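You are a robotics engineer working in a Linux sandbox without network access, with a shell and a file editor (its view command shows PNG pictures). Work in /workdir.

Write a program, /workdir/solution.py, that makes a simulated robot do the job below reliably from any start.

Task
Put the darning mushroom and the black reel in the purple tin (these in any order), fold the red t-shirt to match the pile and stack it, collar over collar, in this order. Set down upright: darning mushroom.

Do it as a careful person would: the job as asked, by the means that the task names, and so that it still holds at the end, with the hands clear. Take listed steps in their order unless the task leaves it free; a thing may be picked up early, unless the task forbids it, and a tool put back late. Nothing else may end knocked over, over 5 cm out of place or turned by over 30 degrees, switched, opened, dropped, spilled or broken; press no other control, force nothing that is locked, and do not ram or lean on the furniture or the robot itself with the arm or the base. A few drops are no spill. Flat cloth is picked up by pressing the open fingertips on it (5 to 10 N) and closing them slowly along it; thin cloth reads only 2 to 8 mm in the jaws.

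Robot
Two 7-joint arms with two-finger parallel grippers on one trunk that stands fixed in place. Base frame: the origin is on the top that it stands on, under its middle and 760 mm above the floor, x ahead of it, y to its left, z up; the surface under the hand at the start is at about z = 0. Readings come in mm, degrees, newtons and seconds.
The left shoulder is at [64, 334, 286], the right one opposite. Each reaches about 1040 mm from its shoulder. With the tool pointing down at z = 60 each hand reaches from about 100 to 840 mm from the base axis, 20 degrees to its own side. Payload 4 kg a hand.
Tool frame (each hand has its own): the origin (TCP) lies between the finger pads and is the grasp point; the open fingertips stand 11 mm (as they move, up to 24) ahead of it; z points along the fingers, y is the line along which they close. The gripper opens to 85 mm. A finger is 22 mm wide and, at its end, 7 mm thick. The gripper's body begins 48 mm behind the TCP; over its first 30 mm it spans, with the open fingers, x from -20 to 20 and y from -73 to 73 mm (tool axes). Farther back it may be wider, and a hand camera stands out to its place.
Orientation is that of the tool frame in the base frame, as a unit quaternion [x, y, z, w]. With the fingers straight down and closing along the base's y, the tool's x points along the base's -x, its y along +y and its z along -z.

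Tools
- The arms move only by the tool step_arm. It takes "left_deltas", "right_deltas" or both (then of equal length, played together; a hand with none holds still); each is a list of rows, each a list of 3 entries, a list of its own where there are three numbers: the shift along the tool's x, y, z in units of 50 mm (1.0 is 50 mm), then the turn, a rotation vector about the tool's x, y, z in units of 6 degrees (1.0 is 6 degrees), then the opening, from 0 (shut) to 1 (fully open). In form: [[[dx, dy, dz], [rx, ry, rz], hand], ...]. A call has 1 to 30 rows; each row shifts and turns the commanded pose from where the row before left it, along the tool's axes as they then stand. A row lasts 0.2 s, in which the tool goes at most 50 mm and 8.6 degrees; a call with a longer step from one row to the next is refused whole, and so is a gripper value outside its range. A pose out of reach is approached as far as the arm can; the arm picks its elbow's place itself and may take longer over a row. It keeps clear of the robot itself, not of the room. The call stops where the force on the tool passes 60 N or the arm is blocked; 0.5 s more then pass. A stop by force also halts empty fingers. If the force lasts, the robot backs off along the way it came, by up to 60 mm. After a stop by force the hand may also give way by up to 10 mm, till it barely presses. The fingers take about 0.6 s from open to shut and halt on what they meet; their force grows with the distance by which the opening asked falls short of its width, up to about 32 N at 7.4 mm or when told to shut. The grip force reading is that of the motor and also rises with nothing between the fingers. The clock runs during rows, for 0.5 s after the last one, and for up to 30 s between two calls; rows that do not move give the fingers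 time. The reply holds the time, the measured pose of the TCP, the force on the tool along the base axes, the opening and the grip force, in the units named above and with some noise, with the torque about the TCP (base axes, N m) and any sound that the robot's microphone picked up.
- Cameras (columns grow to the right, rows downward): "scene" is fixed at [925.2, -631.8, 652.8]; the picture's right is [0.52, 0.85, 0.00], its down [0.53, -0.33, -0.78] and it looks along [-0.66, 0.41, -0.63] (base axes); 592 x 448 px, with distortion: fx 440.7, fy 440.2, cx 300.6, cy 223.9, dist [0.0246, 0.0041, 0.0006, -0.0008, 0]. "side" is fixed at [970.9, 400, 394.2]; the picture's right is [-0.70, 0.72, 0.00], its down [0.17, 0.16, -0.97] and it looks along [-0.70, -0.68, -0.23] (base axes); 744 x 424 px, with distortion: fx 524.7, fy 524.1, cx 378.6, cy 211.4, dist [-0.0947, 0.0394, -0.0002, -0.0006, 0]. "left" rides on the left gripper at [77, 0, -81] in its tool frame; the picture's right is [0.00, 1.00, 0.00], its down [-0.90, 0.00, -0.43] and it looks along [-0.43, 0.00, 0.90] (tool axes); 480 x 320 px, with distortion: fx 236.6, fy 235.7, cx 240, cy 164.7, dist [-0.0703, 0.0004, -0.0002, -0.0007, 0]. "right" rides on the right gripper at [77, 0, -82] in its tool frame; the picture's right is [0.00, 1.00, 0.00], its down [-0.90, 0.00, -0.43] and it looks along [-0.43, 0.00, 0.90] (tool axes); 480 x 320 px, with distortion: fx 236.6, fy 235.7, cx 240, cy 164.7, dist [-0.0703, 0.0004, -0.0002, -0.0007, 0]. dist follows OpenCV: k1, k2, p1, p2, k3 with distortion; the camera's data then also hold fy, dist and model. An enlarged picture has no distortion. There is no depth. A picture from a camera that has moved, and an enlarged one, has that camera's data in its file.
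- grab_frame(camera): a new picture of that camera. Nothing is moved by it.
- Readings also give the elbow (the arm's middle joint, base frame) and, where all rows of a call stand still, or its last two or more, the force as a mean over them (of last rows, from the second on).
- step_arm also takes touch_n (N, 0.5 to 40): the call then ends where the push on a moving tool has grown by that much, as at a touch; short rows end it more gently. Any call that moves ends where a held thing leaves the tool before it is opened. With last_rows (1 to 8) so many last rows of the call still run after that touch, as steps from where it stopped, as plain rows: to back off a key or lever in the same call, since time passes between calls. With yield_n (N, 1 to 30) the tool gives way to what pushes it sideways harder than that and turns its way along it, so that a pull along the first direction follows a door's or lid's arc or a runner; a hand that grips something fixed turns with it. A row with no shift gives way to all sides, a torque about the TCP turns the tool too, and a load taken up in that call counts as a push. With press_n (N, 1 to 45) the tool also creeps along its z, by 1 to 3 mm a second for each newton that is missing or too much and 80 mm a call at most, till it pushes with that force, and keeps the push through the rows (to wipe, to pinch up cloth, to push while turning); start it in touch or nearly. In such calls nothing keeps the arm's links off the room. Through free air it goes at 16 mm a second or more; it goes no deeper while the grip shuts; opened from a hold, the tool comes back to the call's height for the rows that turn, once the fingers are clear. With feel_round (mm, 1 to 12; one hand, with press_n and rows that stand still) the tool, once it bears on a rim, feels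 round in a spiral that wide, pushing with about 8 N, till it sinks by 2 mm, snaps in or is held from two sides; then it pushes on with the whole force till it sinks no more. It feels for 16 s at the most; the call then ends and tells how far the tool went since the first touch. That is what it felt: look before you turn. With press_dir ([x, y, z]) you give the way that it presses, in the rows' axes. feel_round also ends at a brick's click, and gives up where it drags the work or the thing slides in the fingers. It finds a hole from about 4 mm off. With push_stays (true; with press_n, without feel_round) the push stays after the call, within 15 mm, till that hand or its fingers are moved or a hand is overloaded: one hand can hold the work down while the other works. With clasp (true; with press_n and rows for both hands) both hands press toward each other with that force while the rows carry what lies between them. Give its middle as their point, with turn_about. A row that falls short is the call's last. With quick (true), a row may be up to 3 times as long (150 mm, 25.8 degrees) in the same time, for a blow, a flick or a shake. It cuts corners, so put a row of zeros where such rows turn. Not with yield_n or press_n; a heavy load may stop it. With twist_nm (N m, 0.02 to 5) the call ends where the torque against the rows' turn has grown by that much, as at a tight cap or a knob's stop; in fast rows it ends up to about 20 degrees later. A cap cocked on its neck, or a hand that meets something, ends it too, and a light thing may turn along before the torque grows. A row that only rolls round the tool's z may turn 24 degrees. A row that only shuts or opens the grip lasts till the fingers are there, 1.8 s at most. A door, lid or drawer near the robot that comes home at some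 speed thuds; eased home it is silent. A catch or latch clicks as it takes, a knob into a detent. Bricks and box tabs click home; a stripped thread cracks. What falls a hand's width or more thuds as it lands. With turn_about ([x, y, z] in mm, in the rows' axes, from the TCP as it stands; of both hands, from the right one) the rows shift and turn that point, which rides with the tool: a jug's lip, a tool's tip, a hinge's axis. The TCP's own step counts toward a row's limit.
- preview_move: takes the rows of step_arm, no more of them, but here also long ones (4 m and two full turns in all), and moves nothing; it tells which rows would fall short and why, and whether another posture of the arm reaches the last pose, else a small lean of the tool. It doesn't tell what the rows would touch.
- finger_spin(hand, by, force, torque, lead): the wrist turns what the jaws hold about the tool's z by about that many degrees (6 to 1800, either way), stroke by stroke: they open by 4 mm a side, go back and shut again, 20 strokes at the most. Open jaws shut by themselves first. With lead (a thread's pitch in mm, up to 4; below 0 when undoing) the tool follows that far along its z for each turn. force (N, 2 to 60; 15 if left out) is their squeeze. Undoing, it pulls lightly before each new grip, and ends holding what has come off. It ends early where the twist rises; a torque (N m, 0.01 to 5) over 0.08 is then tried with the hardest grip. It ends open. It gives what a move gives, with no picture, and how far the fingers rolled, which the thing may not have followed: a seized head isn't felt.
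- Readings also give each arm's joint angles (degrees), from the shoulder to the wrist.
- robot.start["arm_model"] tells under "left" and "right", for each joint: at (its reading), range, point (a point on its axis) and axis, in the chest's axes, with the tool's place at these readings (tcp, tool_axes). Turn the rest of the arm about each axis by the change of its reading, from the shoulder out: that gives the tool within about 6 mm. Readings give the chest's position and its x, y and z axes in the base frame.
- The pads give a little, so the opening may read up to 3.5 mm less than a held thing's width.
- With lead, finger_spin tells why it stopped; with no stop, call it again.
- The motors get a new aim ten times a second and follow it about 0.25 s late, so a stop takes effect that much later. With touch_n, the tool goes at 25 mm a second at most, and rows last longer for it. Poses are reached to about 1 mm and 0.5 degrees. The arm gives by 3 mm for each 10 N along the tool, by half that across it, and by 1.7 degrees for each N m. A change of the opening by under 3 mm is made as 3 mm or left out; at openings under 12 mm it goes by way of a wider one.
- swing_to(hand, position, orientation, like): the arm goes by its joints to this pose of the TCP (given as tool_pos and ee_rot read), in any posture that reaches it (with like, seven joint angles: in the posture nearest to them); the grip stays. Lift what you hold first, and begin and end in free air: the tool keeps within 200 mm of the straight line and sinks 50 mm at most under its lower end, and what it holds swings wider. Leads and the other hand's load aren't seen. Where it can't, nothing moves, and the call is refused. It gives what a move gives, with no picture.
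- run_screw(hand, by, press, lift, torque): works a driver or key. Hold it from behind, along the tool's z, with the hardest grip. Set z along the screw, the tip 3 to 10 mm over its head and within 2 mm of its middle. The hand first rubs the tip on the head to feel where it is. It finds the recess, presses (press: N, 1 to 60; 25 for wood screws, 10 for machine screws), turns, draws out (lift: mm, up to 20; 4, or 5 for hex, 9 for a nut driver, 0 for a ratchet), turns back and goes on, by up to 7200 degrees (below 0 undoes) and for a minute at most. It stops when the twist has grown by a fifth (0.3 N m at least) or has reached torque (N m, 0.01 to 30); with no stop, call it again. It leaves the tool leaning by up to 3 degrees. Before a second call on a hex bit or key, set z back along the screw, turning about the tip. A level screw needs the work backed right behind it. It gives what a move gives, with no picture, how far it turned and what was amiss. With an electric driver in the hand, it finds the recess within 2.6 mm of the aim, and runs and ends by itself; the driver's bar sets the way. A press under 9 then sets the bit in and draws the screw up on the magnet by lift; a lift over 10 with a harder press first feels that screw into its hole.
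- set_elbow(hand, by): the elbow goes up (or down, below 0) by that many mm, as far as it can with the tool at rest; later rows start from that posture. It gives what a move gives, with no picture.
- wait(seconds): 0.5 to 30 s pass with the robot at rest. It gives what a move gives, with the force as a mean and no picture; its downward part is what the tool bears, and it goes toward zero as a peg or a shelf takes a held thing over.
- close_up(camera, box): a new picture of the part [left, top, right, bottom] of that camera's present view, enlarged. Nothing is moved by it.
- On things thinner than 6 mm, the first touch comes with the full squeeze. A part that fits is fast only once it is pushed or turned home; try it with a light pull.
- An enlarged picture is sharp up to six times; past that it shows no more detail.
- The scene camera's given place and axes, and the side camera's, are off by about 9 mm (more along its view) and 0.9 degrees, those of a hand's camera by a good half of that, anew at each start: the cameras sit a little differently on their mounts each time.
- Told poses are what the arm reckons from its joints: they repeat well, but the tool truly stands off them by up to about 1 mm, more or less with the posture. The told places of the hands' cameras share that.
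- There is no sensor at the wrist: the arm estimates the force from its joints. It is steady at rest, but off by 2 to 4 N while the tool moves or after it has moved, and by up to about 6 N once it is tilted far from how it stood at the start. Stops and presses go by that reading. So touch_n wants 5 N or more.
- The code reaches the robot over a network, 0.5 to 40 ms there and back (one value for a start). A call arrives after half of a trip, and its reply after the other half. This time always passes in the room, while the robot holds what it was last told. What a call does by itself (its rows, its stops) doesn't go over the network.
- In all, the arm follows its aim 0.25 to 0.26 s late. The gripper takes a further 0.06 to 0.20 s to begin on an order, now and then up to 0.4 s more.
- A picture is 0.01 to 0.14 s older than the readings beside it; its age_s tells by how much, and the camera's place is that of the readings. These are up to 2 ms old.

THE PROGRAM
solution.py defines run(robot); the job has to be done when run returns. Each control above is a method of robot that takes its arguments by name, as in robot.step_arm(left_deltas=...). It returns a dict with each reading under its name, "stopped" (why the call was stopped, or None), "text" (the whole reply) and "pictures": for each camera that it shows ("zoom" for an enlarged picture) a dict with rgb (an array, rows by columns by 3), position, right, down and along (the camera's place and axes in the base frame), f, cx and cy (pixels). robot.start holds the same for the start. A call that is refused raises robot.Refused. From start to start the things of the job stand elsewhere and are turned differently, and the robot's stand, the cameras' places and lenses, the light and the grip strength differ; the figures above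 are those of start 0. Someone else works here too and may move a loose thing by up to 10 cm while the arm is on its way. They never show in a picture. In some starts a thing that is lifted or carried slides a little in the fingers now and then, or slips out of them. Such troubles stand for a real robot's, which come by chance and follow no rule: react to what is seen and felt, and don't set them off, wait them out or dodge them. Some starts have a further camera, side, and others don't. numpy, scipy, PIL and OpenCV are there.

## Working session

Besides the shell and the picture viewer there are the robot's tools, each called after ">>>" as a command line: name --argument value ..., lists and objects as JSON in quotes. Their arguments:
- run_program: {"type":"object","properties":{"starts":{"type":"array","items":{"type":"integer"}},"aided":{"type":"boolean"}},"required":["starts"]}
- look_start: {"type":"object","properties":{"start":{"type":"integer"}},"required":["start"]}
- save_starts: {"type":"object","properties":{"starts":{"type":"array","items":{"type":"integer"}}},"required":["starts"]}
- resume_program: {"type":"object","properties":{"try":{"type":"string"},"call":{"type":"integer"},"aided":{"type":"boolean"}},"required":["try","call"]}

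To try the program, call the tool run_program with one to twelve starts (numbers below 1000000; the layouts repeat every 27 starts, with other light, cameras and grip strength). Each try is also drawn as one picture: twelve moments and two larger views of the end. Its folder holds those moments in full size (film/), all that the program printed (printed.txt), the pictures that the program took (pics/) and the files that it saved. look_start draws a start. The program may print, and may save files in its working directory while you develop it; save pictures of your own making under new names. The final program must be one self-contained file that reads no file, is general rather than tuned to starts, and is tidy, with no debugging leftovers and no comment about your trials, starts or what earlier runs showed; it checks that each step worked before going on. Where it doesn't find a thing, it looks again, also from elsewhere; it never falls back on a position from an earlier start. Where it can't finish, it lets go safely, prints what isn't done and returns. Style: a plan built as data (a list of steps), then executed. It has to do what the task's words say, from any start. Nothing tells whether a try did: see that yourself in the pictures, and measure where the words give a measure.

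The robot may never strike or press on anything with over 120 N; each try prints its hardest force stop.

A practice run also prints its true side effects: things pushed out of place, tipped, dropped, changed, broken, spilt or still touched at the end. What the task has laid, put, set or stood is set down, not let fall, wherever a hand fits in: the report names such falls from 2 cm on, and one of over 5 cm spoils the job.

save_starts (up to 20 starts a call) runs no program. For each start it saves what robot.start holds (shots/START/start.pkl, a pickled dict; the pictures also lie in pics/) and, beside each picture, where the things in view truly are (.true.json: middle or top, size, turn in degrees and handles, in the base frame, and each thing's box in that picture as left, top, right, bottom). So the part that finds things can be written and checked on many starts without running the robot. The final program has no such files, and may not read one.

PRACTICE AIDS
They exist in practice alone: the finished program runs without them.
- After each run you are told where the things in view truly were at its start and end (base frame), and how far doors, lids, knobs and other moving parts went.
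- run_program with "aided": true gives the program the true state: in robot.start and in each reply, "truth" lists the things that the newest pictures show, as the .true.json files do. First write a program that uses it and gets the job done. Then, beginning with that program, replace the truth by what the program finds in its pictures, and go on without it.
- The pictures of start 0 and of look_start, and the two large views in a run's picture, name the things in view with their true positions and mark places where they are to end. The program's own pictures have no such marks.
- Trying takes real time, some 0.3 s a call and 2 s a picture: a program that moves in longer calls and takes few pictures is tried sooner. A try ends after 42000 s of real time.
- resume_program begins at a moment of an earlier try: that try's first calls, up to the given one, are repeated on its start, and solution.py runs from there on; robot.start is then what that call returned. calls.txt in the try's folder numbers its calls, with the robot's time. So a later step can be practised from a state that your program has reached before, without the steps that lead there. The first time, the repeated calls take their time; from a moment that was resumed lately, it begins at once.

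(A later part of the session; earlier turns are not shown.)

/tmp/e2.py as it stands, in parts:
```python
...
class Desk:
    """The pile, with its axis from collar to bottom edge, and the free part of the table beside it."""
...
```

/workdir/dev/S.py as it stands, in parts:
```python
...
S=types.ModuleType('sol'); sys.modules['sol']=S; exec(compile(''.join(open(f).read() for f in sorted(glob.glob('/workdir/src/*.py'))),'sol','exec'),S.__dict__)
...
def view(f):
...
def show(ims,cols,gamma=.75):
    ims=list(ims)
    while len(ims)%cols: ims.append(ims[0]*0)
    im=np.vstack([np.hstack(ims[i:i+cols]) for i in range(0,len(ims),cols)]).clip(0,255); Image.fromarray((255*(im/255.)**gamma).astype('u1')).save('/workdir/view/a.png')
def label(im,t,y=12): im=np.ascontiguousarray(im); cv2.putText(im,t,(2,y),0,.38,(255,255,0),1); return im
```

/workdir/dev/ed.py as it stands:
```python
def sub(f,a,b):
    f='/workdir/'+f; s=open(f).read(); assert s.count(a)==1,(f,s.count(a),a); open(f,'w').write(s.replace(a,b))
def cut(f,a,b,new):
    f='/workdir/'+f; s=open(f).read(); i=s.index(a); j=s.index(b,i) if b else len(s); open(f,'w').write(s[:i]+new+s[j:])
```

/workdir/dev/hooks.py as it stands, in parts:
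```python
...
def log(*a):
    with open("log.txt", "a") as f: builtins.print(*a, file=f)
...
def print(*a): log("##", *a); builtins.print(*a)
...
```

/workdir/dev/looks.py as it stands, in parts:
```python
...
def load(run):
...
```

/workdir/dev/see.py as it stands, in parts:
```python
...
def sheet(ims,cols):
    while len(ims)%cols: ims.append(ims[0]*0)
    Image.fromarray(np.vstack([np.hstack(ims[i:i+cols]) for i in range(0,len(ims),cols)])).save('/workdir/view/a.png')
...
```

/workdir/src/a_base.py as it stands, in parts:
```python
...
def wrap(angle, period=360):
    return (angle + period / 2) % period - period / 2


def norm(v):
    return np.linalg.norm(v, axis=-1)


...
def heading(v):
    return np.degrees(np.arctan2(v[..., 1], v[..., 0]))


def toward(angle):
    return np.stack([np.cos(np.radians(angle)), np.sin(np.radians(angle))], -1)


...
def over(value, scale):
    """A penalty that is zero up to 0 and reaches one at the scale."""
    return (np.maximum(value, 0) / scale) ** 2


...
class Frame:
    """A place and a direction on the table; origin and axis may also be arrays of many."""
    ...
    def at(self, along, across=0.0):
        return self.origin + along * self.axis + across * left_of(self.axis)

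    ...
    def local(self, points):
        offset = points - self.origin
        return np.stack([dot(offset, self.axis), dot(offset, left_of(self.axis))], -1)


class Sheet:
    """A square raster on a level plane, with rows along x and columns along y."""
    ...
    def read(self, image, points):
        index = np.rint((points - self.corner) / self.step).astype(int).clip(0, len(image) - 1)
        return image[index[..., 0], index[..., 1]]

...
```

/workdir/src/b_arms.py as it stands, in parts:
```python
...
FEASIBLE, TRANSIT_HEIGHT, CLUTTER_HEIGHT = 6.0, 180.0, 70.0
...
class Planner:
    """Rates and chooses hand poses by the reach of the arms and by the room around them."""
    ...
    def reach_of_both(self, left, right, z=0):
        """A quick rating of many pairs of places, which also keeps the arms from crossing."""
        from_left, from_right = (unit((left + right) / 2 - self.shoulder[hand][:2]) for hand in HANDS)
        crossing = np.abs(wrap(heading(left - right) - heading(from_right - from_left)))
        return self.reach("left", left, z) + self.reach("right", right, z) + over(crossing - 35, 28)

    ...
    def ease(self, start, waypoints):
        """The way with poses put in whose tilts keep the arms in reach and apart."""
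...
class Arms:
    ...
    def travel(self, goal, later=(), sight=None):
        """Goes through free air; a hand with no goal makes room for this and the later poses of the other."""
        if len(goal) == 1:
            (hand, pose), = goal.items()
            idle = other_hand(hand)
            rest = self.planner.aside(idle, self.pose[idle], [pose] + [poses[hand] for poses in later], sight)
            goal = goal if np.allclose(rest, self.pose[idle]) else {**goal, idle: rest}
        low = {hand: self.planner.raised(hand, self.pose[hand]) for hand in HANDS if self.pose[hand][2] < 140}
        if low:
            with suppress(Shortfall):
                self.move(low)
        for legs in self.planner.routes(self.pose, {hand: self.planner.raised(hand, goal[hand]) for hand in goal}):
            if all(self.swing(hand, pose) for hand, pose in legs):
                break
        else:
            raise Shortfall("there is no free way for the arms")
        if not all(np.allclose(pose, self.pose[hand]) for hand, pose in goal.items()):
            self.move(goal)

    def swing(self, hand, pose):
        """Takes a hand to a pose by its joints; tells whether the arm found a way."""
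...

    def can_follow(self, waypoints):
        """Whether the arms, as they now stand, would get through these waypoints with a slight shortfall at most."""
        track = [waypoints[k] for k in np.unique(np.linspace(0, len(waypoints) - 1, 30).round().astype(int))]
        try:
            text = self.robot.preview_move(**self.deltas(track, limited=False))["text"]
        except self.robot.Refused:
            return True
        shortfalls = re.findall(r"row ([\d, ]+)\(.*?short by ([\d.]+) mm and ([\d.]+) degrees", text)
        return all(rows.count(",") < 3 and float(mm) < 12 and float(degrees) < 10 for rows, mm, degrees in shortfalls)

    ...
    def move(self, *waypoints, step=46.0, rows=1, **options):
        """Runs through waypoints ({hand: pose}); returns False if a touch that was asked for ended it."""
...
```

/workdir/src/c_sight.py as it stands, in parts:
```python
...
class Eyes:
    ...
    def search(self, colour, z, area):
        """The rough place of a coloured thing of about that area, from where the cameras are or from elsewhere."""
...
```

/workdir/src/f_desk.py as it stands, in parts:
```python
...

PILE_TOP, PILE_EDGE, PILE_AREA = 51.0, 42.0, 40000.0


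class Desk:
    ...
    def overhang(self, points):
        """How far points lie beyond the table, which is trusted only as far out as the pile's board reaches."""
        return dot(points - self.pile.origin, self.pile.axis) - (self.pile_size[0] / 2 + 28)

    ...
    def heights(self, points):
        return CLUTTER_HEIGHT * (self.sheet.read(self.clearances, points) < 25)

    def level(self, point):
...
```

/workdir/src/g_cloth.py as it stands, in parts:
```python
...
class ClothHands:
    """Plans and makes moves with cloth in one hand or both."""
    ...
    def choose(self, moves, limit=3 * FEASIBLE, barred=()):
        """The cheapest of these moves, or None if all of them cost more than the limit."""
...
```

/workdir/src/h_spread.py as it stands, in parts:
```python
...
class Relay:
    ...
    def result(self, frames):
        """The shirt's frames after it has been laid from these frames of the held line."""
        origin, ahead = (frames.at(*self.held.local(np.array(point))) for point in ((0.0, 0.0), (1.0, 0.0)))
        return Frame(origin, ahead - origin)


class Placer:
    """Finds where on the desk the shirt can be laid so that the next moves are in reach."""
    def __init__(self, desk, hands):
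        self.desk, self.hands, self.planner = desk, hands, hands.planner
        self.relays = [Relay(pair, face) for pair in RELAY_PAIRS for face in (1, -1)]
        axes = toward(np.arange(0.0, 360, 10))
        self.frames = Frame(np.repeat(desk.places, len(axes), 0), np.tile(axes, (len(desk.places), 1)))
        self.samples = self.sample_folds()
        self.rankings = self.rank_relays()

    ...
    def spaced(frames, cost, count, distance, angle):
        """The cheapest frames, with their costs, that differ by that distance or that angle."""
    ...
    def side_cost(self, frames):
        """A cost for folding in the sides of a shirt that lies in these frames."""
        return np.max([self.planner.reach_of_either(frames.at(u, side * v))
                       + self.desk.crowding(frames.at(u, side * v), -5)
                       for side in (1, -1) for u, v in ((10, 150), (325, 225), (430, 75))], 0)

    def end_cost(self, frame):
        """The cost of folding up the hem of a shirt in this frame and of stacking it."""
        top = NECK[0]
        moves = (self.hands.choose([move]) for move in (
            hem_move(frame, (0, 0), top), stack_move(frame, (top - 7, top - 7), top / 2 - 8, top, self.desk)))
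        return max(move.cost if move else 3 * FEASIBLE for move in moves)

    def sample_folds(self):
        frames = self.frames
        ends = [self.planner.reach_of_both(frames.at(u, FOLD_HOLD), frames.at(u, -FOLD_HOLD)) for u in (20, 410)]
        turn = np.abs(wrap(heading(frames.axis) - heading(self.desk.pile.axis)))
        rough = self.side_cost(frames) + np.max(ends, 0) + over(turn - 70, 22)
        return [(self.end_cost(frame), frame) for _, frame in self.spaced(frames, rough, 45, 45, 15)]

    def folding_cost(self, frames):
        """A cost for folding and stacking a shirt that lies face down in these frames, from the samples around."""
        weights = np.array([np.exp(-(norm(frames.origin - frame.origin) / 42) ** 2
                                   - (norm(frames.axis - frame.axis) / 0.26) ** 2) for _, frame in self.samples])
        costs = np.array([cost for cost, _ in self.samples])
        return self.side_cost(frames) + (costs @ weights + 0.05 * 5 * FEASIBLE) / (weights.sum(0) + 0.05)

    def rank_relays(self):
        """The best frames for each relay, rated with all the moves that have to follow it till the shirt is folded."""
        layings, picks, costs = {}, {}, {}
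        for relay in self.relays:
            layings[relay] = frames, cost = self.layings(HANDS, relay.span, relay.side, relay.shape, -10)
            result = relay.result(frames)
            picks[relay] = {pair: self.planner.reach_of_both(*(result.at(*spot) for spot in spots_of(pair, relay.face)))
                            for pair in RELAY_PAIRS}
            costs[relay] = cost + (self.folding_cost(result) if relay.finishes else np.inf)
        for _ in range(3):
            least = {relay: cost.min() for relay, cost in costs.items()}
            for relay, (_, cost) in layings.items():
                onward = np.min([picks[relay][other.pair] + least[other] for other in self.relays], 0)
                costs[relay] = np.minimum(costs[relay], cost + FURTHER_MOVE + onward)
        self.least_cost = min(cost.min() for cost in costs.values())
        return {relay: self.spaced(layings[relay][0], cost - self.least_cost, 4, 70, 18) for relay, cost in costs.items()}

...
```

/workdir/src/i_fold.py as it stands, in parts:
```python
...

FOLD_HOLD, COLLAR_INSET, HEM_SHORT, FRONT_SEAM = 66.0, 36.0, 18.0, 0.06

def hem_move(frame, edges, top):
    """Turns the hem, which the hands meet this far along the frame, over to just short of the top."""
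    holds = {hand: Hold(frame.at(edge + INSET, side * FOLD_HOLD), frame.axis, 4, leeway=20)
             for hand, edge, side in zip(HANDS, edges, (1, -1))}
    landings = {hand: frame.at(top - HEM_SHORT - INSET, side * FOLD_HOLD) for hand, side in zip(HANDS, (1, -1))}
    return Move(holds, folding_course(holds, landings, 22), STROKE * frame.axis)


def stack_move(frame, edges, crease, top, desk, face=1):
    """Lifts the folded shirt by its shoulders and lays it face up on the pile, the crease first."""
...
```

```bash
cd /workdir && cat > /tmp/c.py <<'E'
import re,glob
rows=[]
for f in sorted(glob.glob('runs/014_start*/log.txt')):
    s=f.split('start')[1].split('/')[0]
    for blk in open(f).read().split('CASE')[1:]:
        head=blk.split('\n')[0]; m=re.search(r'(\w+) (\[.*?\]) (-?\d+) cost ([\d.]+) clash ([\d.]+) own ([\d.]+) ([\d.]+) path ([\d.]+)',head)
        res=re.search(r'RESULT (.*?) err',blk); pv=re.search(r'PREVIEW \d+ (.*)',blk); 
        why=('ok' if 'every row' in pv.group(1) else pv.group(1)[:150]) if pv else 'noprev '+' '.join(x[-70:] for x in re.findall(r'  ! (.*)',blk)[-1:])
        rows.append((m.group(1),float(m.group(4)),s,m.group(2),m.group(3),m.group(5),m.group(6),m.group(7),m.group(8),res and res.group(1)[:12],blk.count('swing refused'),why.replace('the arm would meet ','').replace('out of reach, approached as far as the arm can','')))
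for kind in('hem','stack'):
    for lo,hi in ((6,10),(10,15),(15,22),(22,35),(35,71)):
        r=[x for x in rows if x[0]==kind and lo<=x[1]<hi]; print(kind,lo,hi,len(r),sum(x[9]=='True' for x in r),'clean',sum(x[11]=='ok' for x in r),'refusals',sum(x[10] for x in r))
for r in sorted(rows):
    if r[11]!='ok' and r[1]<36: print(*r)
E
python3 /tmp/c.py; grep -h "swing" runs/014_start*/log.txt | grep -v refused | awk '{split($3,a,"="); print $5}' | tr -d '[]s' | sort -n | awk '{a[NR]=$1} END{print NR, a[int(NR/2)], a[int(NR*.9)], a[NR]}'
```

```text
hem 6 10 32 30 clean 30 refusals 8
hem 10 15 14 12 clean 12 refusals 0
hem 15 22 21 10 clean 10 refusals 28
hem 22 35 29 16 clean 16 refusals 35
hem 35 71 52 8 clean 8 refusals 115
stack 6 10 6 2 clean 2 refusals 16
stack 10 15 8 7 clean 7 refusals 4
stack 15 22 1 0 clean 0 refusals 4
stack 22 35 3 1 clean 1 refusals 8
stack 35 71 2 1 clean 1 refusals 4
hem 6.1 6 [148, -220] 39 2.5 0.1 0.9 0.5 False 4 noprev  203] [77, 44, 0, 64, 0, 89, -47] it found no way there; nothing moved
hem 6.3 6 [201, -5] -61 0.0 0.5 0.1 5.5 False 4 noprev 199] [28, 25, 0, 109, 0, 67, -58] it found no way there; nothing moved
hem 11.5 11 [100, -145] -4 0.0 7.9 0.6 1.1 False 0 noprev the robot's body; short by 24.0 mm and 7.0 degrees)
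hem 13.0 2 [144, -268] 48 0.8 8.2 0.7 1.4 False 0 left hand would fall short: row 1 (row 1: the robot's body; short by 86.0 mm and 2.0 degrees; another posture of the arm reaches th
hem 15.4 1 [97, -229] 38 0.0 10.2 0.7 0.4 False 4 noprev 185] [122, 59, 0, 86, 0, 92, -92] it found no way there; nothing moved
hem 16.7 21 [170, -314] 59 6.8 4.6 2.9 0.4 False 0 left hand would fall short: row 1 (row 1: the robot's body; short by 78.0 mm and 2.0 degrees; another posture of the arm reaches th
hem 16.9 10 [126, -283] 60 0.0 15.2 0.6 1.1 False 0 noprev the robot's body; short by 12.0 mm and 8.0 degrees)
hem 17.2 16 [157, 35] -52 7.9 2.4 4.7 2.2 False 4 noprev  203] [40, 7, 0, 125, 0, 50, -80] it found no way there; nothing moved
hem 17.8 5 [126, -269] 60 0.0 16.5 0.7 0.6 False 4 noprev 186] [122, 56, 0, 90, 0, 84, -92] it found no way there; nothing moved
hem 19.4 11 [153, -76] -34 0.0 0.0 9.5 5.9 False 0 right hand would fall short: row 1 (row 1: the robot's body; short by 89.0 mm and 4.0 degrees; another posture of the arm reaches t
hem 19.5 11 [106, -49] -14 0.0 1.3 12.1 2.0 False 4 noprev 87] [-31, 45, 0, 120, 0, 87, -49] it found no way there; nothing moved
hem 19.6 5 [78, -269] 40 0.0 11.4 5.4 0.7 False 4 noprev 190] [123, 49, 0, 89, 0, 78, -73] it found no way there; nothing moved
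hem 19.6 6 [55, -98] -41 2.7 2.1 7.0 3.8 False 4 noprev 198] [48, 21, 0, 122, 0, 56, -78] it found no way there; nothing moved
hem 19.7 7 [77, -134] -51 4.5 0.8 4.4 7.9 False 0 left hand would fall short: row 5 (row 5: the other arm; short by 23.0 mm and 37.0 degrees; another posture of the arm reaches the 
hem 20.6 11 [76, -144] -24 0.0 13.8 1.4 5.4 False 4 noprev 194] [60, 56, 0, 61, 0, 80, -130] it found no way there; nothing moved
hem 22.3 5 [150, -293] 60 5.9 10.0 3.6 0.7 False 0 noprev the robot's body; short by 12.0 mm and 3.0 degrees)
hem 22.6 5 [102, -149] -50 7.9 5.4 1.3 6.0 False 4 noprev 197] [48, 28, 0, 110, 0, 59, -88] it found no way there; nothing moved
hem 22.9 2 [166, -317] 58 10.1 7.8 0.5 0.4 False 4 noprev  195] [60, 61, 0, 48, 0, 91, -50] it found no way there; nothing moved
hem 23.0 11 [99, -169] -4 0.0 18.9 0.5 1.6 False 4 noprev 194] [60, 54, 0, 65, 0, 74, -130] it found no way there; nothing moved
hem 23.8 2 [143, -292] 58 10.3 7.9 2.9 0.6 False 4 noprev  192] [58, 57, 0, 65, 0, 85, -48] it found no way there; nothing moved
hem 24.5 7 [146, -303] 49 4.6 15.9 0.7 1.2 False 0 noprev the robot's body; short by 18.0 mm and 4.0 degrees)
hem 25.4 2 [108, 21] -52 13.4 4.2 4.2 1.6 False 4 noprev 198] [28, 17, 0, 129, 0, 59, -68] it found no way there; nothing moved
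hem 27.4 2 [108, 21] -42 12.6 3.2 5.4 2.2 False 4 noprev 198] [29, 20, 0, 125, 0, 64, -59] it found no way there; nothing moved
hem 27.8 21 [101, -193] 19 9.2 0.5 13.4 0.6 False 0 left hand would fall short: row 1 (row 1: the other arm; short by 16.0 mm and 0.0 degrees; another posture of the arm reaches the l
hem 28.5 16 [157, 35] -42 14.9 8.0 2.8 0.8 False 4 noprev 204] [54, 2, 0, 126, 0, 45, -104] it found no way there; nothing moved
hem 30.9 7 [55, -61] -31 0.0 7.8 19.3 1.8 False 0 right hand would fall short: row 2, 3 (row 2: joint 4 at its end (1 is at the shoulder); short by 54.0 mm and 62.0 degrees; another posture of the arm
hem 32.2 11 [105, -73] -34 0.0 0.3 20.5 9.4 False 4 noprev 87] [-52, 46, 0, 122, 0, 86, -48] it found no way there; nothing moved
hem 32.2 2 [82, -26] -22 0.0 16.8 12.4 1.1 False 1 left hand would fall short: row 1 (row 1: joint 4 at its end (1 is at the shoulder); short by 35.0 mm and 0.0 degrees; another posture of the arm reac
hem 35.4 16 [80, -81] -42 0.0 2.0 13.1 16.3 False 1 right hand would fall short: row 1, 2 (row 1: joint 4 at its end (1 is at the shoulder); short by 88.0 mm and 3.0 degrees; another posture of the arm 
stack 6.7 0 [131, -345] 33 0.5 3.2 0.4 0.6 False 4 noprev  196] [50, 58, 0, 51, 0, 42, -55] it found no way there; nothing moved
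stack 6.9 4 [-32, -222] 42 4.1 0.1 0.3 0.4 False 4 noprev  203] [54, 44, 0, 62, 0, 57, -39] it found no way there; nothing moved
stack 8.8 4 [63, -330] 22 2.9 2.2 1.1 0.7 False 4 noprev  196] [47, 58, 0, 54, 0, 31, -42] it found no way there; nothing moved
stack 9.7 6 [28, -217] 49 2.7 3.3 0.8 1.0 False 4 noprev 30, 444] [0, 21, 0, 55, 0, 97, 0] it found no way there; nothing moved
stack 13.7 0 [116, -293] 23 0.0 6.5 2.6 0.6 False 4 noprev  196] [46, 58, 0, 50, 0, 39, -41] it found no way there; nothing moved
stack 18.2 4 [81, -314] 62 15.5 0.1 0.1 0.5 False 4 noprev  204] [53, 52, 0, 45, 0, 74, -58] it found no way there; nothing moved
stack 25.2 16 [169, -253] 58 18.3 0.6 2.8 1.5 False 4 noprev , 199] [31, 41, 0, 79, 0, 97, 14] it found no way there; nothing moved
stack 30.0 6 [152, -28] -41 0.0 26.8 0.1 1.1 False 4 noprev , 196] [32, 61, 0, 46, 0, 73, 83] it found no way there; nothing moved
546 13 25 46
```

```bash
cd /workdir && ls runs/014_start0/*.pkl | tr '\n' ' ' | sed 's#runs/014_start0/##g'; cat > /tmp/v.py <<'E'
import sys; sys.path.insert(0,'/workdir/dev')
from S import *
ims=[]
for s in (0,1):
    fs=[f for f in sorted(glob.glob(f'runs/014_start{s}/p*.pkl')) if ('desk' in f or 'pile' in f) and '_z' not in f]
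    fs=[f for f in fs if 'scene' in f][:1]+[f for f in fs if 'scene' not in f][:3]
    for f in fs: v=view(f); ims.append(label(cv2.resize(v.rgb,(480,340)),v.name))
show(ims,4)
E
python3 /tmp/v.py
```

```text
p000_cal_left.pkl p001_cal_right.pkl p002_cal_left.pkl p003_cal_right.pkl p004_start_scene.pkl p005_things_left.pkl p006_things_zleft.pkl p007_things_zleft.pkl p008_desk_scene.pkl p009_desk_scene.pkl p010_pile_left.pkl p011_pile_zleft.pkl p012_desk_right.pkl p013_desk_right.pkl p014_look_right.pkl p015_end_scene.pkl p016_end_side.pkl 
```

View /workdir/view/a.png

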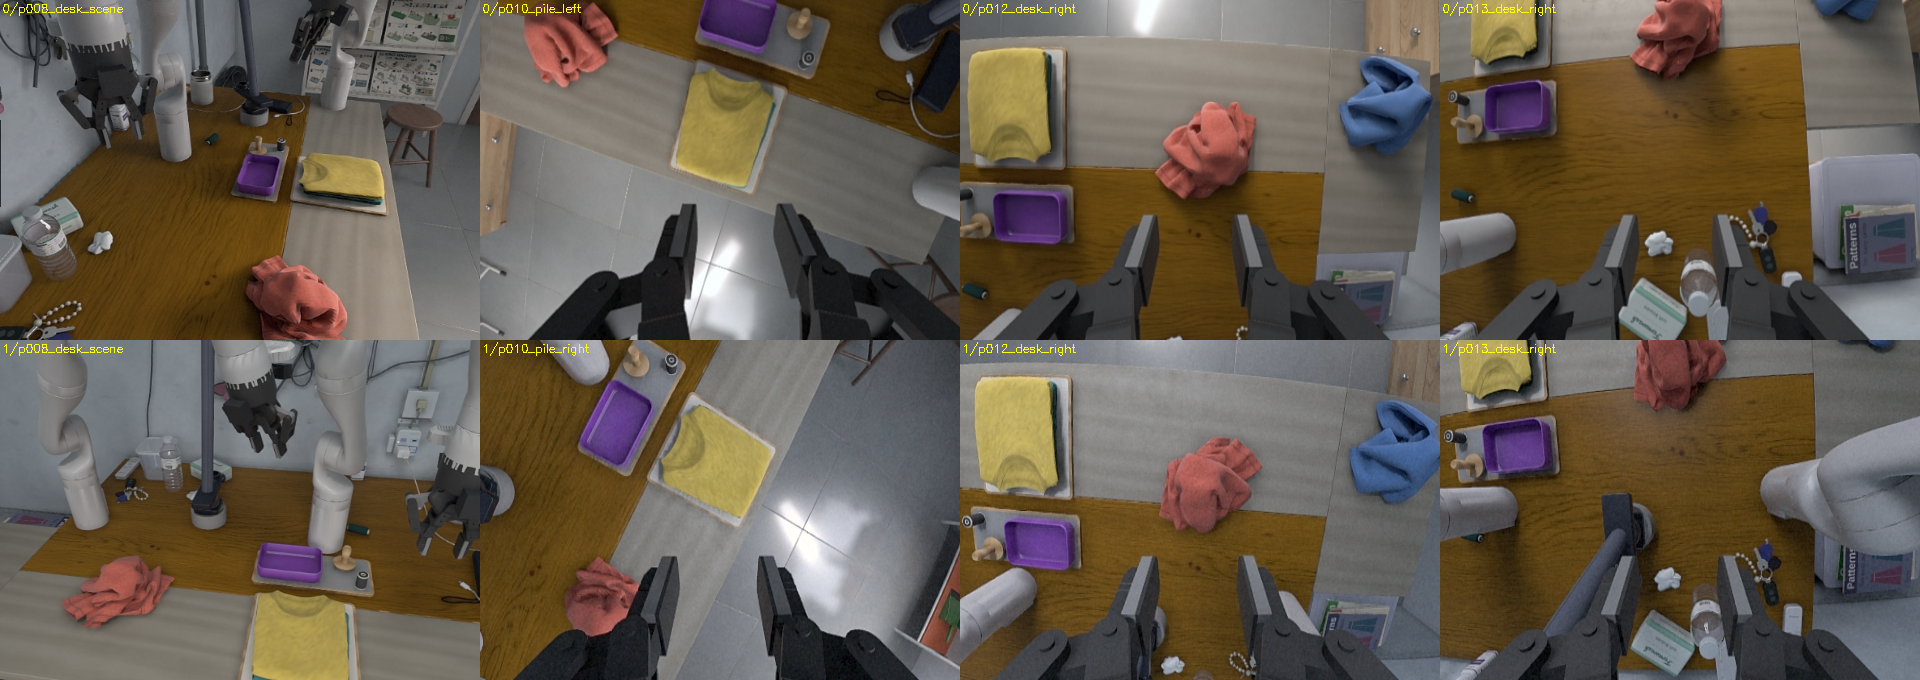

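```bash
cd /workdir && p(){ grep -A9 -F "$2" runs/014_start$1/log.txt | cut -c1-215 | sed 's/it found no way there; nothing moved//; s/F\[[^]]*\] g[0-9.]* //g' | awk '{print} /RESULT/{exit}'; echo; }; p 6 "hem [148, -220]"; p 6 "hem [201, -5]"; p 0 "stack [131, -345]"; p 4 "stack [-32, -222]"; p 2 "hem [144, -268]"; p 11 "hem [100, -145]"
```

```text
CASE hem [148, -220] 39 cost 6.1 clash 2.5 own 0.1 0.9 path 0.5 {'left': [118, -170, 2, -30, -13, 13, 40], 'right': [201, -266, 6, -50, -23, 35, 40]}
  . ready t=139.8 swing [24s] r [200 -266 180 -50 -23 35] j[-36 17 -13 130 -20 71 -15] like[-25 16 0 130 0 72 -25]
  ! swing refused left [123, -176, 203] [77, 44, 0, 64, 0, 89, -47] 
  . ready t=144.0 swing [13s] r [413 -684 420 -45 7 0] j[-49 24 0 52 -5 100 3] like[-48 24 0 52 0 100 3]
  ! swing refused left [123, -176, 203] [77, 44, 0, 64, 0, 89, -47] 
  ! swing refused left [557, 330, 444] [0, 21, 0, 55, 0, 97, 0] 
  ! swing refused left [123, -176, 203] [77, 44, 0, 64, 0, 89, -47] 
NOT READY
RESULT False err [164, 581]

CASE hem [201, -5] -61 cost 6.3 clash 0.0 own 0.5 0.1 path 5.5 {'left': [260, 18, 5, 30, -29, -22, 40], 'right': [148, -47, 0, 30, -3, -7, 40]}
  ! swing refused left [271, 27, 199] [28, 25, 0, 109, 0, 67, -58] 
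  . ready t=129.7 swing [3s] r [560 -330 419 0 7 0] j[1 21 2 55 -1 97 1] like[0 21 0 55 0 97 0]
  ! swing refused left [271, 27, 199] [28, 25, 0, 109, 0, 67, -58] 
  ! swing refused left [557, 330, 444] [0, 21, 0, 55, 0, 97, 0] 
  . ready t=133.6 swing [14s] r [148 -46 180 30 -3 -7] j[68 12 -4 114 0 62 -43] like[72 12 0 114 0 61 -42]
  ! swing refused left [271, 27, 199] [28, 25, 0, 109, 0, 67, -58] 
NOT READY
RESULT False err [370, 110]

CASE stack [131, -345] 33 cost 6.7 clash 0.5 own 3.2 0.4 path 0.6 {'left': [728, -206, 10, 5, 55, -7, 52], 'right': [867, -231, 6, -10, 28, -16, 52]}
  . ready t=98.7 n3 [4s] l [272 -411 179 -70 8 -26] j[74 49 -1 58 1 46 -5] | r [311 -518 180 -70 1 13] j[-51 15 -6 112 -9 62 -20] 
  . ready t=102.9 swing [12s] l [728 -205 180 5 48 -6] j[58 59 24 51 20 37 -70] like[50 58 0 51 0 42 -55]
  ! swing refused right [854, -225, 199] [17, 55, 0, 50, 0, 49, -27] 
  . ready t=106.2 swing [9s] r [414 -683 420 -45 7 0] j[-50 24 -3 51 -4 100 2] like[-48 24 0 52 0 100 3]
  . ready t=107.0 swing [2s] l [728 -206 180 5 48 -6] j[59 59 24 51 20 37 -70] like[50 58 0 51 0 42 -55]
  ! swing refused right [854, -225, 199] [17, 55, 0, 50, 0, 49, -27] 
  . ready t=111.2 swing [14s] l [559 330 421 0 7 0] j[0 21 0 55 0 96 0] like[0 21 0 55 0 97 0]
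  . ready t=115.1 swing [12s] r [868 -231 180 -10 35 -16] j[23 56 16 51 16 46 -35] like[17 55 0 50 0 49 -27]
  ! swing refused left [710, -204, 196] [50, 58, 0, 51, 0, 42, -55] 

CASE stack [-32, -222] 42 cost 6.9 clash 4.1 own 0.1 0.3 path 0.4 {'left': [463, -228, 3, -15, 9, -14, 52], 'right': [569, -225, 5, 0, -24, -11, 52]}
  . ready t=69.8 n3 [7s] l [410 -376 180 -80 9 -23] j[62 54 -2 45 -1 57 18] | r [430 -487 180 -80 0 24] j[-47 30 -12 93 -15 72 -38] 
  . ready t=73.5 swing [12s] l [462 -228 179 -15 9 -14] j[53 44 0 63 -1 57 -38] like[54 44 0 62 0 57 -39]
  ! swing refused right [576, -220, 202] [16, 50, 0, 52, 0, 98, -16] 
  . ready t=76.3 swing [8s] r [560 -329 420 0 7 0] j[0 21 0 55 0 96 0] like[0 21 0 55 0 97 0]
  . ready t=77.0 swing [2s] l [462 -229 180 -15 9 -14] j[53 44 0 62 -1 57 -38] like[54 44 0 62 0 57 -39]
  ! swing refused right [576, -220, 202] [16, 50, 0, 52, 0, 98, -16] 
  . ready t=80.1 swing [9s] l [560 330 420 0 7 0] j[0 21 1 55 -1 97 1] like[0 21 0 55 0 97 0]
  . ready t=82.1 swing [8s] r [569 -225 180 0 -17 -11] j[16 50 2 52 5 98 -15] like[16 50 0 52 0 98 -16]
  ! swing refused left [459, -222, 203] [54, 44, 0, 62, 0, 57, -39] 

CASE hem [144, -268] 48 cost 13.0 clash 0.8 own 8.2 0.7 path 1.4 {'left': [117, -252, 4, -200, -27, 15, 40], 'right': [215, -332, 6, -40, -29, 31, 40]}
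  . ready t=218.2 n3 [5s] l [158 -309 181 -10 -17 -6] j[68 51 -10 49 -11 79 -63] | r [272 -376 180 -10 -23 9] j[-18 16 -2 115 -2 73 7] 
  . ready t=223.0 swing [18s] l [560 330 420 0 7 0] j[1 22 2 55 -1 97 1] like[0 21 0 55 0 97 0]
  . ready t=224.4 swing [4s] r [215 -332 180 -40 -29 31] j[-34 22 -6 120 -11 78 -7] like[-28 22 0 120 0 79 -12]
  . ready t=231.8 swing [22s] l [117 -253 180 160 -41 1] j[57 57 -20 51 -21 89 132] like[65 55 0 51 0 93 135]
  . ready t=233.6 n3 [7s] l [117 -253 90 160 -29 13] j[68 67 -12 39 -13 95 126] | r [215 -332 77 -40 -29 31] j[-33 37 -6 125 -12 59 -4] 
  ! left hand out of reach, approached as far as the arm can: row 3 (row 3: the arm would meet the robot's body; short by 15.0 mm and 3.0 degrees)
  PREVIEW 12 left hand would fall short: row 1 (row 1: the arm would meet the robot's body; short by 86.0 mm and 2.0 degrees; another posture of the arm reaches the last pose)
NOT READY
RESULT False err [16, 0]

CASE hem [100, -145] -4 cost 11.5 clash 0.0 own 7.9 0.6 path 1.1 {'left': [133, -308, 4, 70, -6, -30, 40], 'right': [135, -430, 5, -90, 5, 36, 40]}
  . ready t=193.2 swing [20s] l [134 -308 180 70 -33 -30] j[46 47 -30 82 -30 46 -116] like[63 43 0 82 0 57 -133]
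  . ready t=194.1 swing [4s] r [135 -430 180 -90 5 36] j[-86 14 -7 127 -9 74 -5] like[-81 14 0 127 0 74 -9]
  . ready t=194.8 n4 [3s] l [133 -308 179 70 -33 -30] j[46 47 -30 82 -30 45 -115] | r [135 -431 154 -90 5 36] j[-86 18 -6 129 -9 68 -4] 
  ! left hand out of reach, approached as far as the arm can: row 1 (row 1: the arm would meet the robot's body; short by 24.0 mm and 7.0 degrees)
NOT READY
RESULT False err [104, 78]
```

```bash
cd /workdir && cat > /tmp/h2.py <<'E'
import sys; sys.path.insert(0,'/workdir/dev')
from t_place import *
def setup2(i,run='014'):
    st=pickle.load(open(f'/workdir/shots/{i}/start.pkl','rb')); pl=S.Planner(st); r=f'/workdir/runs/{run}_start{i}'
    N=pickle.load(open(r+'/desk.note','rb')); d=S.Desk.__new__(S.Desk); d.eyes=types.SimpleNamespace(planner=pl,arms=None); d.pile=S.Frame(*N['pile']); d.pile_size=N['size']
    d.sheet=S.Sheet(N['corner']+800,800,4.); d.clearances=N['clear'].astype('f4'); d.places=N['places']; pl.heights=d.heights; return d,S.ClothHands(d.eyes)
if __name__=='__main__':
  d,H=setup2(int(sys.argv[1])); P=S.Placer.__new__(S.Placer); P.desk,P.hands,P.planner=d,H,H.planner
  ys=np.arange(-330,121,30); print('          ',*['%5d'%y for y in ys])
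  for a in range(-60,61,15):
    for x in map(int,sys.argv[2].split(',')):
        row=[]
        for y in ys:
            fr=S.Frame(d.pile.at(x-404,y-280),S.toward(S.heading(d.pile.axis)+a)); sc=P.side_cost(fr)
            if sc>4: row.append('    .'); continue
            m=H.choose([S.hem_move(fr,(0,0),440)],40); s=H.choose([S.stack_move(fr,(433,433),212,440,d)],40)
            row.append('%2s/%-2s'%tuple('--' if k is None else round(k.cost) for k in (m,s)))
        if any('/' in r for r in row): print('a%4d x%4d'%(a,x),*row)
E
python3 /tmp/h2.py 1 90,115,140,165,190,215 & python3 /tmp/h2.py 3 -60,-30,0,30,60,90,120,150 > /tmp/o3; wait; cat /tmp/o3
```

```text
            -330  -300  -270  -240  -210  -180  -150  -120   -90   -60   -30     0    30    60    90   120
a -60 x 115     .     .     .     .     .     .     .     .     .     . 17/-- 17/--     .     .     .     .
a -60 x 140     .     .     .     .     .     .     . 19/-- 11/-- 10/--  9/-- 12/--     .     .     .     .
a -60 x 165     .     .     .     .     .     .     .     . 14/--  9/--  7/--  7/--  6/--     .     .     .
a -60 x 190     .     .     .     .     .     .     .     .     .     .  8/--  6/--  4/--  7/-- 34/38     .
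a -45 x  90     .     .     .     .     .     .     .     . 12/-- 21/17 33/6  --/4  --/3      .     .     .
a -45 x 115     .     .     .     .     .     .     .     .     . 11/-- 19/13 20/6  --/4      .     .     .
a -45 x 140     .     .     .     .     .     .     .     .     .  7/-- 10/-- 11/19 31/6  --/4      .     .
a -45 x 165     .     .     .     .     .     .     .     . 10/--  6/--  5/--  6/-- 23/30 --/7      .     .
a -30 x  90     .     .     .     .     .     .     . 15/4  12/3  15/3  35/2  --/1      .     .     .     .
a -30 x 115     .     .     .     .     .     .     . 13/5  10/4   9/4  13/3  --/2      .     .     .     .
a -30 x 140     .     .     .     .     .     .     . 12/7   8/5   7/4   6/4  26/3      .     .     .     .
a -15 x  90     .     .     .     .     .     .     . 24/1  28/1  33/1  37/1  --/1      .     .     .     .
a -15 x 115     .     .     .     .     .     .     . 20/1  19/1  23/1  26/1  --/1      .     .     .     .
a   0 x  90     .     .     .     . --/1  --/1  --/1  --/1  --/1  --/1      .     .     .     .     .     .
a   0 x 115     .     .     . --/1  --/1  --/1  39/1  --/1  --/1  --/1      .     .     .     .     .     .
a  15 x  90 --/1  --/1  --/1  39/1  --/1  --/1      .     .     .     .     .     .     .     .     .     .
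a  15 x 115 --/1  33/1  26/1  21/1  17/1  15/1  16/1      .     .     .     .     .     .     .     .     .
a  30 x  90 --/1  --/1  25/1  23/1  17/1      .     .     .     .     .     .     .     .     .     .     .
a  30 x 115 --/1  --/1  --/1  16/1  10/1      .     .     .     .     .     .     .     .     .     .     .
a  30 x 140 --/1  --/1  13/1   9/1   6/1      .     .     .     .     .     .     .     .     .     .     .
a  45 x  90 --/2  --/2  17/2  16/2      .     .     .     .     .     .     .     .     .     .     .     .
a  45 x 115 --/2  --/2  33/2  13/2      .     .     .     .     .     .     .     .     .     .     .     .
a  45 x 140 --/2  30/2  11/2   7/2      .     .     .     .     .     .     .     .     .     .     .     .
a  45 x 165 23/2   9/2   6/1   6/2      .     .     .     .     .     .     .     .     .     .     .     .
a  60 x  90 --/2  --/4  --/18     .     .     .     .     .     .     .     .     .     .     .     .     .
a  60 x 115 --/2  35/2  27/18 12/32     .     .     .     .     .     .     .     .     .     .     .     .
a  60 x 140 30/2  21/3  10/14  6/32     .     .     .     .     .     .     .     .     .     .     .     .
a  60 x 165 20/2  13/3   5/14  4/33     .     .     .     .     .     .     .     .     .     .     .     .
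a  60 x 190 17/2   8/2   5/21  4/34     .     .     .     .     .     .     .     .     .     .     .     .
            -330  -300  -270  -240  -210  -180  -150  -120   -90   -60   -30     0    30    60    90   120
a -60 x  30     .     .     .     .     .     .     .     .     .     .     . --/--     .     .     .     .
a -60 x  60     .     .     .     .     .     .     .     .     .     .     . --/--     .     .     .     .
a -60 x  90     .     .     .     .     .     .     .     . --/-- --/-- --/-- --/--     .     .     .     .
a -60 x 120     .     .     .     .     .     .     .     . --/-- --/-- --/-- --/-- --/-- --/-- --/--     .
a -60 x 150     .     .     .     .     .     .     .     . --/-- --/-- --/-- --/-- --/-- --/-- --/--     .
a -45 x   0     .     .     .     .     .     .     .     .     .     . --/--     .     .     .     .     .
a -45 x  30     .     .     .     .     .     .     .     .     . --/-- --/--     .     .     .     .     .
a -45 x  60     .     .     .     .     .     . --/-- --/-- --/-- --/-- --/--     .     .     .     .     .
a -45 x  90     .     .     .     .     .     .     .     . --/-- --/-- --/--     .     .     .     .     .
a -45 x 120     .     .     .     .     .     .     .     .     . --/-- --/--     .     .     .     .     .
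a -45 x 150     .     .     .     .     .     .     .     .     . --/-- --/-- --/-- --/-- --/--     .     .
a -30 x -30     .     .     .     .     .     .     .     .     .     .     . 28/14 25/7  25/4      .     .
a -30 x   0     .     .     .     .     . --/--     .     .     .     . 21/-- 30/27 36/8  --/7  --/4      .
a -30 x  30     .     .     .     .     .     . --/-- --/-- --/-- --/--     .     .     .     .     .     .
a -30 x  60     .     .     .     .     .     . --/-- --/-- --/-- --/--     .     .     .     .     .     .
a -30 x  90     .     .     .     .     .     .     . --/-- --/-- --/--     .     .     .     .     .     .
a -30 x 120     .     .     .     .     .     . --/-- --/-- --/-- --/--     .     .     .     .     .     .
a -15 x -60     .     .     .     .     .     .     .     .     .     .     . --/2  --/2      .     .     .
a -15 x -30     .     .     . --/-- --/-- --/-- --/--     .     .     . --/5  24/3  25/3      .     .     .
a -15 x   0     .     .     . --/-- --/-- --/-- 38/-- 16/17 14/13  7/7   3/7   4/5   5/4      .     .     .
a -15 x  30     .     .     . --/-- --/-- --/-- 22/-- 11/31 10/22  4/13  3/8  19/7  16/6      .     .     .
a -15 x  60     .     .     .     . --/-- --/-- 20/-- 11/--  8/34  4/22     .     .     .     .     .     .
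a -15 x  90     .     .     .     .     .     . 25/-- 14/--  9/--  5/--     .     .     .     .     .     .
a -15 x 120     .     .     .     .     .     .     . 14/--  9/--  7/--     .     .     .     .     .     .
a   0 x -60     .     .     . --/9  --/7  --/5      .     .     .     .     .     .     .     .     .     .
a   0 x -30     .     .     . --/13 --/8  --/7  --/6  --/6  --/5  --/5      .     .     .     .     .     .
a   0 x   0     .     .     . --/16 --/11 --/10 --/8  --/7  --/6  39/6      .     .     .     .     .     .
a   0 x  30     .     .     .     . 32/14  9/13  7/10  5/9  10/8   5/7      .     .     .     .     .     .
a   0 x  60     .     .     .     . 16/24 10/17  7/13  5/11  4/9   4/10     .     .     .     .     .     .
a   0 x  90     .     .     .     .     .  9/27  6/18 12/16  6/12     .     .     .     .     .     .     .
a   0 x 120     .     .     .     . 17/--  9/40  6/28 11/25  7/19     .     .     .     .     .     .     .
a  15 x -60     .     .     . --/5      .     .     .     .     .     .     .     .     .     .     .     .
a  15 x -30     .     .     . --/6      .     .     .     .     .     .     .     .     .     .     .     .
a  15 x   0     .     . --/6  --/6  --/6  --/6  --/6      .     .     .     .     .     .     .     .     .
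a  15 x  30     .     . --/9  --/7  --/7  --/6  --/6      .     .     .     .     .     .     .     .     .
a  15 x  60     .     . --/11 --/9  --/8  12/7   7/7      .     .     .     .     .     .     .     .     .
a  15 x  90     . --/18 --/13 --/13 40/10  8/11  7/9      .     .     .     .     .     .     .     .     .
a  15 x 120     .     . --/18 --/15 17/14  8/12  7/16     .     .     .     .     .     .     .     .     .
a  30 x   0     . --/3      .     .     .     .     .     .     .     .     .     .     .     .     .     .
a  30 x  30 --/4  --/3      .     .     .     .     .     .     .     .     .     .     .     .     .     .
a  30 x  60 --/4  --/4      .     .     .     .     .     .     .     .     .     .     .     .     .     .
a  30 x  90 --/5  --/6  --/5  --/6  --/8      .     .     .     .     .     .     .     .     .     .     .
a  30 x 120 --/7  --/7  --/7  --/7  --/10 --/17     .     .     .     .     .     .     .     .     .     .
a  45 x   0     .     . --/17 --/29 --/35     .     .     .     .     .     .     .     .     .     .     .
a  45 x  60 --/5      .     .     .     .     .     .     .     .     .     .     .     .     .     .     .
a  45 x  90 --/2      .     .     .     .     .     .     .     .     .     .     .     .     .     .     .
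a  45 x 120 --/2      .     .     .     .     .     .     .     .     .     .     .     .     .     .     .
a  45 x 150 --/3      .     .     .     .     .     .     .     .     .     .     .     .     .     .     .
a  60 x  90 --/16 --/28     .     .     .     .     .     .     .     .     .     .     .     .     .     .
a  60 x 120 --/12 --/28 --/40     .     .     .     .     .     .     .     .     .     .     .     .     .
a  60 x 150 --/8      .     .     .     .     .     .     .     .     .     .     .     .     .     .     .
```

```bash
cd /workdir && cat >> /tmp/c.py <<'E'
print('-----')
for lo,hi in ((0,2),(2,5),(5,9),(9,14),(14,22),(22,99)):
    r=[x for x in rows if lo<=float(x[5])<hi and max(float(x[6]),float(x[7]))<9 and x[2]!='6']
    print('clash',lo,hi,'n',len(r),'ok',sum(x[11]=='ok' for x in r),'noswing',sum('no way' in x[11] for x in r),'other arm',sum('other arm' in x[11] for x in r))
for lo,hi in ((0,2),(2,5),(5,9),(9,14),(14,22),(22,99)):
    r=[x for x in rows if float(x[5])<5 and lo<=max(float(x[6]),float(x[7]))<hi and x[2]!='6']
    print('own',lo,hi,'n',len(r),'ok',sum(x[11]=='ok' for x in r),'noswing',sum('no way' in x[11] for x in r))
E
python3 /tmp/c.py | sed -n '/-----/,$p'; grep -h "swing" runs/014_start*/log.txt | grep -v refused | python3 -c "
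import sys,re,numpy as np
D=[]
for l in sys.stdin:
    j=re.search(r'j\[(.*?)\] like\[(.*?)\]',l); a,b=(np.array(x.split(),float) for x in j.groups()); D.append(np.abs(a-b).max())
D=np.array(D); print(len(D),np.percentile(D,[50,75,90,97,100]))"
```

```text
-----
clash 0 2 n 52 ok 48 noswing 2 other arm 0
clash 2 5 n 13 ok 10 noswing 2 other arm 1
clash 5 9 n 9 ok 6 noswing 2 other arm 0
clash 9 14 n 6 ok 1 noswing 5 other arm 0
clash 14 22 n 5 ok 1 noswing 4 other arm 0
clash 22 99 n 5 ok 0 noswing 5 other arm 0
own 0 2 n 23 ok 22 noswing 1
own 2 5 n 29 ok 26 noswing 2
own 5 9 n 13 ok 10 noswing 1
own 9 14 n 9 ok 3 noswing 4
own 14 22 n 13 ok 6 noswing 3
own 22 99 n 26 ok 8 noswing 6
546 [ 9.  17.  30.5 39.  48. ]
```

```bash
cd /workdir && python3 - <<'E'
import sys; sys.path.insert(0,'dev')
from ed import *
sub('src/b_arms.py','''            if all(self.swing(hand, pose) for hand, pose in legs):''','''            if all(self.swing(hand, pose) or self.slide(hand, pose) for hand, pose in legs):''')
sub('src/b_arms.py','''    def can_follow(self''','''    def slide(self, hand, pose):
        """Takes a hand to a pose in a straight line, if nothing of the robot is in the way; tells whether it did."""
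        way = self.planner.ease(self.pose, [{hand: pose}])
        return self.can_follow(way) and self.move(*way)

    def can_follow(self''')
sub('src/f_desk.py','''        return CLUTTER_HEIGHT * (self.sheet.read(self.clearances, points) < 25)
''','''        """How high the things at these places may be; at the back of the desk they may be tall."""
        clearance, at_back = self.sheet.read(self.clearances, points), self.overhang(points) < -WORK_DEPTH
        return np.where(at_back & (clearance < 75), TALL_HEIGHT, CLUTTER_HEIGHT * (clearance < 25))
''')
sub('src/f_desk.py','''PILE_TOP, PILE_EDGE, PILE_AREA = 51.0, 42.0, 40000.0
''','''PILE_TOP, PILE_EDGE, PILE_AREA = 51.0, 42.0, 40000.0
WORK_DEPTH, TALL_HEIGHT = 595.0, 220.0
''')
sub('src/i_fold.py','= 66.0, 36.0, 18.0, 0.06','= 75.0, 36.0, 18.0, 0.06')
cut('src/h_spread.py','    def sample_folds(self):','    def rank_relays(self):','''    def sample_folds(self):
        """Rates the last moves in frames all over the desk, and then more densely among the better ones."""
        frames = self.frames
        ends = [self.planner.reach_of_both(frames.at(u, FOLD_HOLD), frames.at(u, -FOLD_HOLD)) for u in (20, 410)]
        turn = np.abs(wrap(heading(frames.axis) - heading(self.desk.pile.axis)))
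        cost = self.side_cost(frames) + np.max(ends, 0) + over(turn - 60, 15)
        for count, distance, angle in ((60, 45, 15), (30, 30, 8), (20, 20, 8)):
            self.samples += [(self.end_cost(frame), frame) for _, frame in self.spaced(frames, cost, count, distance, angle)]
            cost = self.folding_cost(frames)

    def folding_cost(self, frames):
        """A cost for folding and stacking a shirt that lies face down in these frames, from the samples around."""
        weights = np.array([np.exp(-(norm(frames.origin - frame.origin) / 30) ** 2
                                   - (norm(frames.axis - frame.axis) / 0.2) ** 2) for _, frame in self.samples])
        costs = np.array([cost for cost, _ in self.samples])
        return self.side_cost(frames) + (costs @ weights + 0.03 * 5 * FEASIBLE) / (weights.sum(0) + 0.03)

''')
sub('src/h_spread.py','''        self.samples = self.sample_folds()
''','''        self.samples = []
        self.sample_folds()
''')
E
cat > /tmp/h3.py <<'E'
import sys; sys.path.insert(0,'/tmp'); from h2 import *
for i in map(int,sys.argv[1:]):
    d,H=setup2(i); t=time.time(); P=S.Placer(d,H); print('start',i,'cpu',round(time.time()-t),'least',round(P.least_cost,1))
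    a0=S.heading(d.pile.axis); I=lambda v:np.rint(v).astype(int).tolist(); D=lambda p:I(d.pile.local(p)+[404,280]); A=lambda v:I(S.wrap(S.heading(v)-a0))
    c=lambda m:m and round(m.cost,1)
    for r in sorted(P.relays,key=lambda r:P.rankings[r][0][0])[:4]:
        k,fr=P.rankings[r][0]; res=r.result(fr)
        print('  ',' '.join(f'{n[0]}{s:+d}' for n,s in r.pair),'f%+d'%r.face,'rank %.1f'%k,'shirt',D(res.origin),A(res.axis),*(('quick %.1f'%P.folding_cost(res),'side %.1f'%P.side_cost(res),c(H.choose([S.hem_move(res,(0,0),440)],99)),c(H.choose([S.stack_move(res,(433,433),212,440,d)],99))) if r.finishes else ()))
E
python3 /tmp/h3.py 1 10 21 11 > /tmp/o1 & python3 /tmp/h3.py 0 3 4; wait; cat /tmp/o1; sed -n 1,171p dev/mock.py | grep -n "def \|class " 
```

```text
start 0 cpu 25 least 10.6
   h+1 h-1 f+1 rank 0.0 shirt [21, 6] -17 quick 8.0 side 0.1 3.1 5.5
   c+1 c-1 f+1 rank 6.0 shirt [110, -17] -37
   c+1 c-1 f-1 rank 8.9 shirt [356, -203] 163
   h-1 c-1 f+1 rank 8.9 shirt [174, 114] -82 quick 30.1 side 0.1 None None
start 3 cpu 24 least 14.0
   h+1 h-1 f+1 rank 0.0 shirt [16, -72] -15 quick 10.7 side 0.2 2.5 9.3
   c+1 c-1 f+1 rank 7.9 shirt [94, -90] -25
   h-1 c-1 f+1 rank 11.0 shirt [147, 60] -79 quick 30.2 side 0.2 None None
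   c+1 c-1 f-1 rank 11.5 shirt [421, -134] -175
start 4 cpu 28 least 10.2
   h+1 h-1 f+1 rank 0.0 shirt [25, -16] -18 quick 7.6 side 0.1 1.9 7.2
   c+1 c-1 f+1 rank 6.0 shirt [114, -40] -38
   h-1 c-1 f+1 rank 8.8 shirt [198, 106] -82 quick 19.9 side 0.1 None None
   c+1 c-1 f-1 rank 9.0 shirt [391, -232] 162
start 1 cpu 32 least 12.2
   c+1 h+1 f+1 rank 0.0 shirt [123, -237] 32 quick 9.2 side 0.2 8.5 0.8
   h+1 h-1 f+1 rank 2.3 shirt [124, -219] 28 quick 8.0 side 0.3 7.0 0.8
   c+1 c-1 f-1 rank 5.6 shirt [405, -281] 128
   c-1 h-1 f-1 rank 6.1 shirt [112, -285] 52
start 10 cpu 32 least 15.4
   h+1 h-1 f+1 rank 0.0 shirt [105, -55] -30 quick 14.3 side 0.4 12.5 3.1
   c+1 h+1 f+1 rank 0.4 shirt [129, -241] 34 quick 12.6 side 0.3 11.6 0.8
   h-1 c-1 f+1 rank 4.8 shirt [238, 126] -84 quick 19.1 side 0.6 53.9 57.5
   c+1 c-1 f-1 rank 5.3 shirt [531, -187] -180
start 21 cpu 31 least 14.3
   h+1 h-1 f+1 rank 0.0 shirt [107, -61] -31 quick 12.4 side 0.5 7.9 3.3
   c+1 h+1 f+1 rank 0.3 shirt [127, -224] 33 quick 9.8 side 0.2 8.1 0.8
   c+1 c-1 f-1 rank 5.3 shirt [502, -119] -171
   c+1 c-1 f+1 rank 5.5 shirt [104, -50] -31
start 11 cpu 19 least 14.3
   h+1 h-1 f+1 rank 0.0 shirt [104, -93] -14 quick 9.2 side 0.4 7.8 3.5
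   c-1 h-1 f+1 rank 3.5 shirt [85, -97] -8 quick 9.5 side 0.3 8.1 1.3
   c+1 c-1 f-1 rank 6.2 shirt [530, -148] 176
   h-1 c-1 f+1 rank 6.5 shirt [275, 85] -88 quick 18.5 side 0.3 None None
9:def R2(a): a=np.radians(a); return np.array([[np.cos(a),-np.sin(a)],[np.sin(a),np.cos(a)]])
10:class Cloth:
11:    def __init__(s,centre,rng,state):
33:    def step(s,tips,ground):
50:class Mock:
51:    class Refused(Exception): pass
52:    def __init__(s,i,state='heap',seed=0):
71:    def toD(s,P): return (P[...,:2]-s.D[1])@s.D[0]
72:    def ground(s,X):
75:    def step_arm(s,left_deltas=None,right_deltas=None,touch_n=None):
115:    def swing_to(s,hand,position,orientation,like):
120:    def preview_move(s,left_deltas=None,right_deltas=None):
129:    def cam(s,c):
135:    def render(s,p):
140:        def poly(P,col):
145:        def box(c,size,yaw,z0,z1,col): poly(np.array([np.r_[c[:2]+R2(yaw)@(np.array(size[:2])*[a,b]/2),z] for a in(1,-1) for b in(1,-1) for z in(z0,z1)]),col)
146:        def cyl(c,r0,r1,z0,z1,col): poly(np.array([np.r_[c[:2]+R2(a)[0]*r,z] for a in range(0,360,20) for r,z in((r0,z0),(r1,z1))]),col)
159:    def truth(s):
162:    def grab_frame(s,camera): return dict(pictures={camera:s.render(s.cam(camera))},truth=s.truth())
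163:    def close_up(s,camera,box):
```

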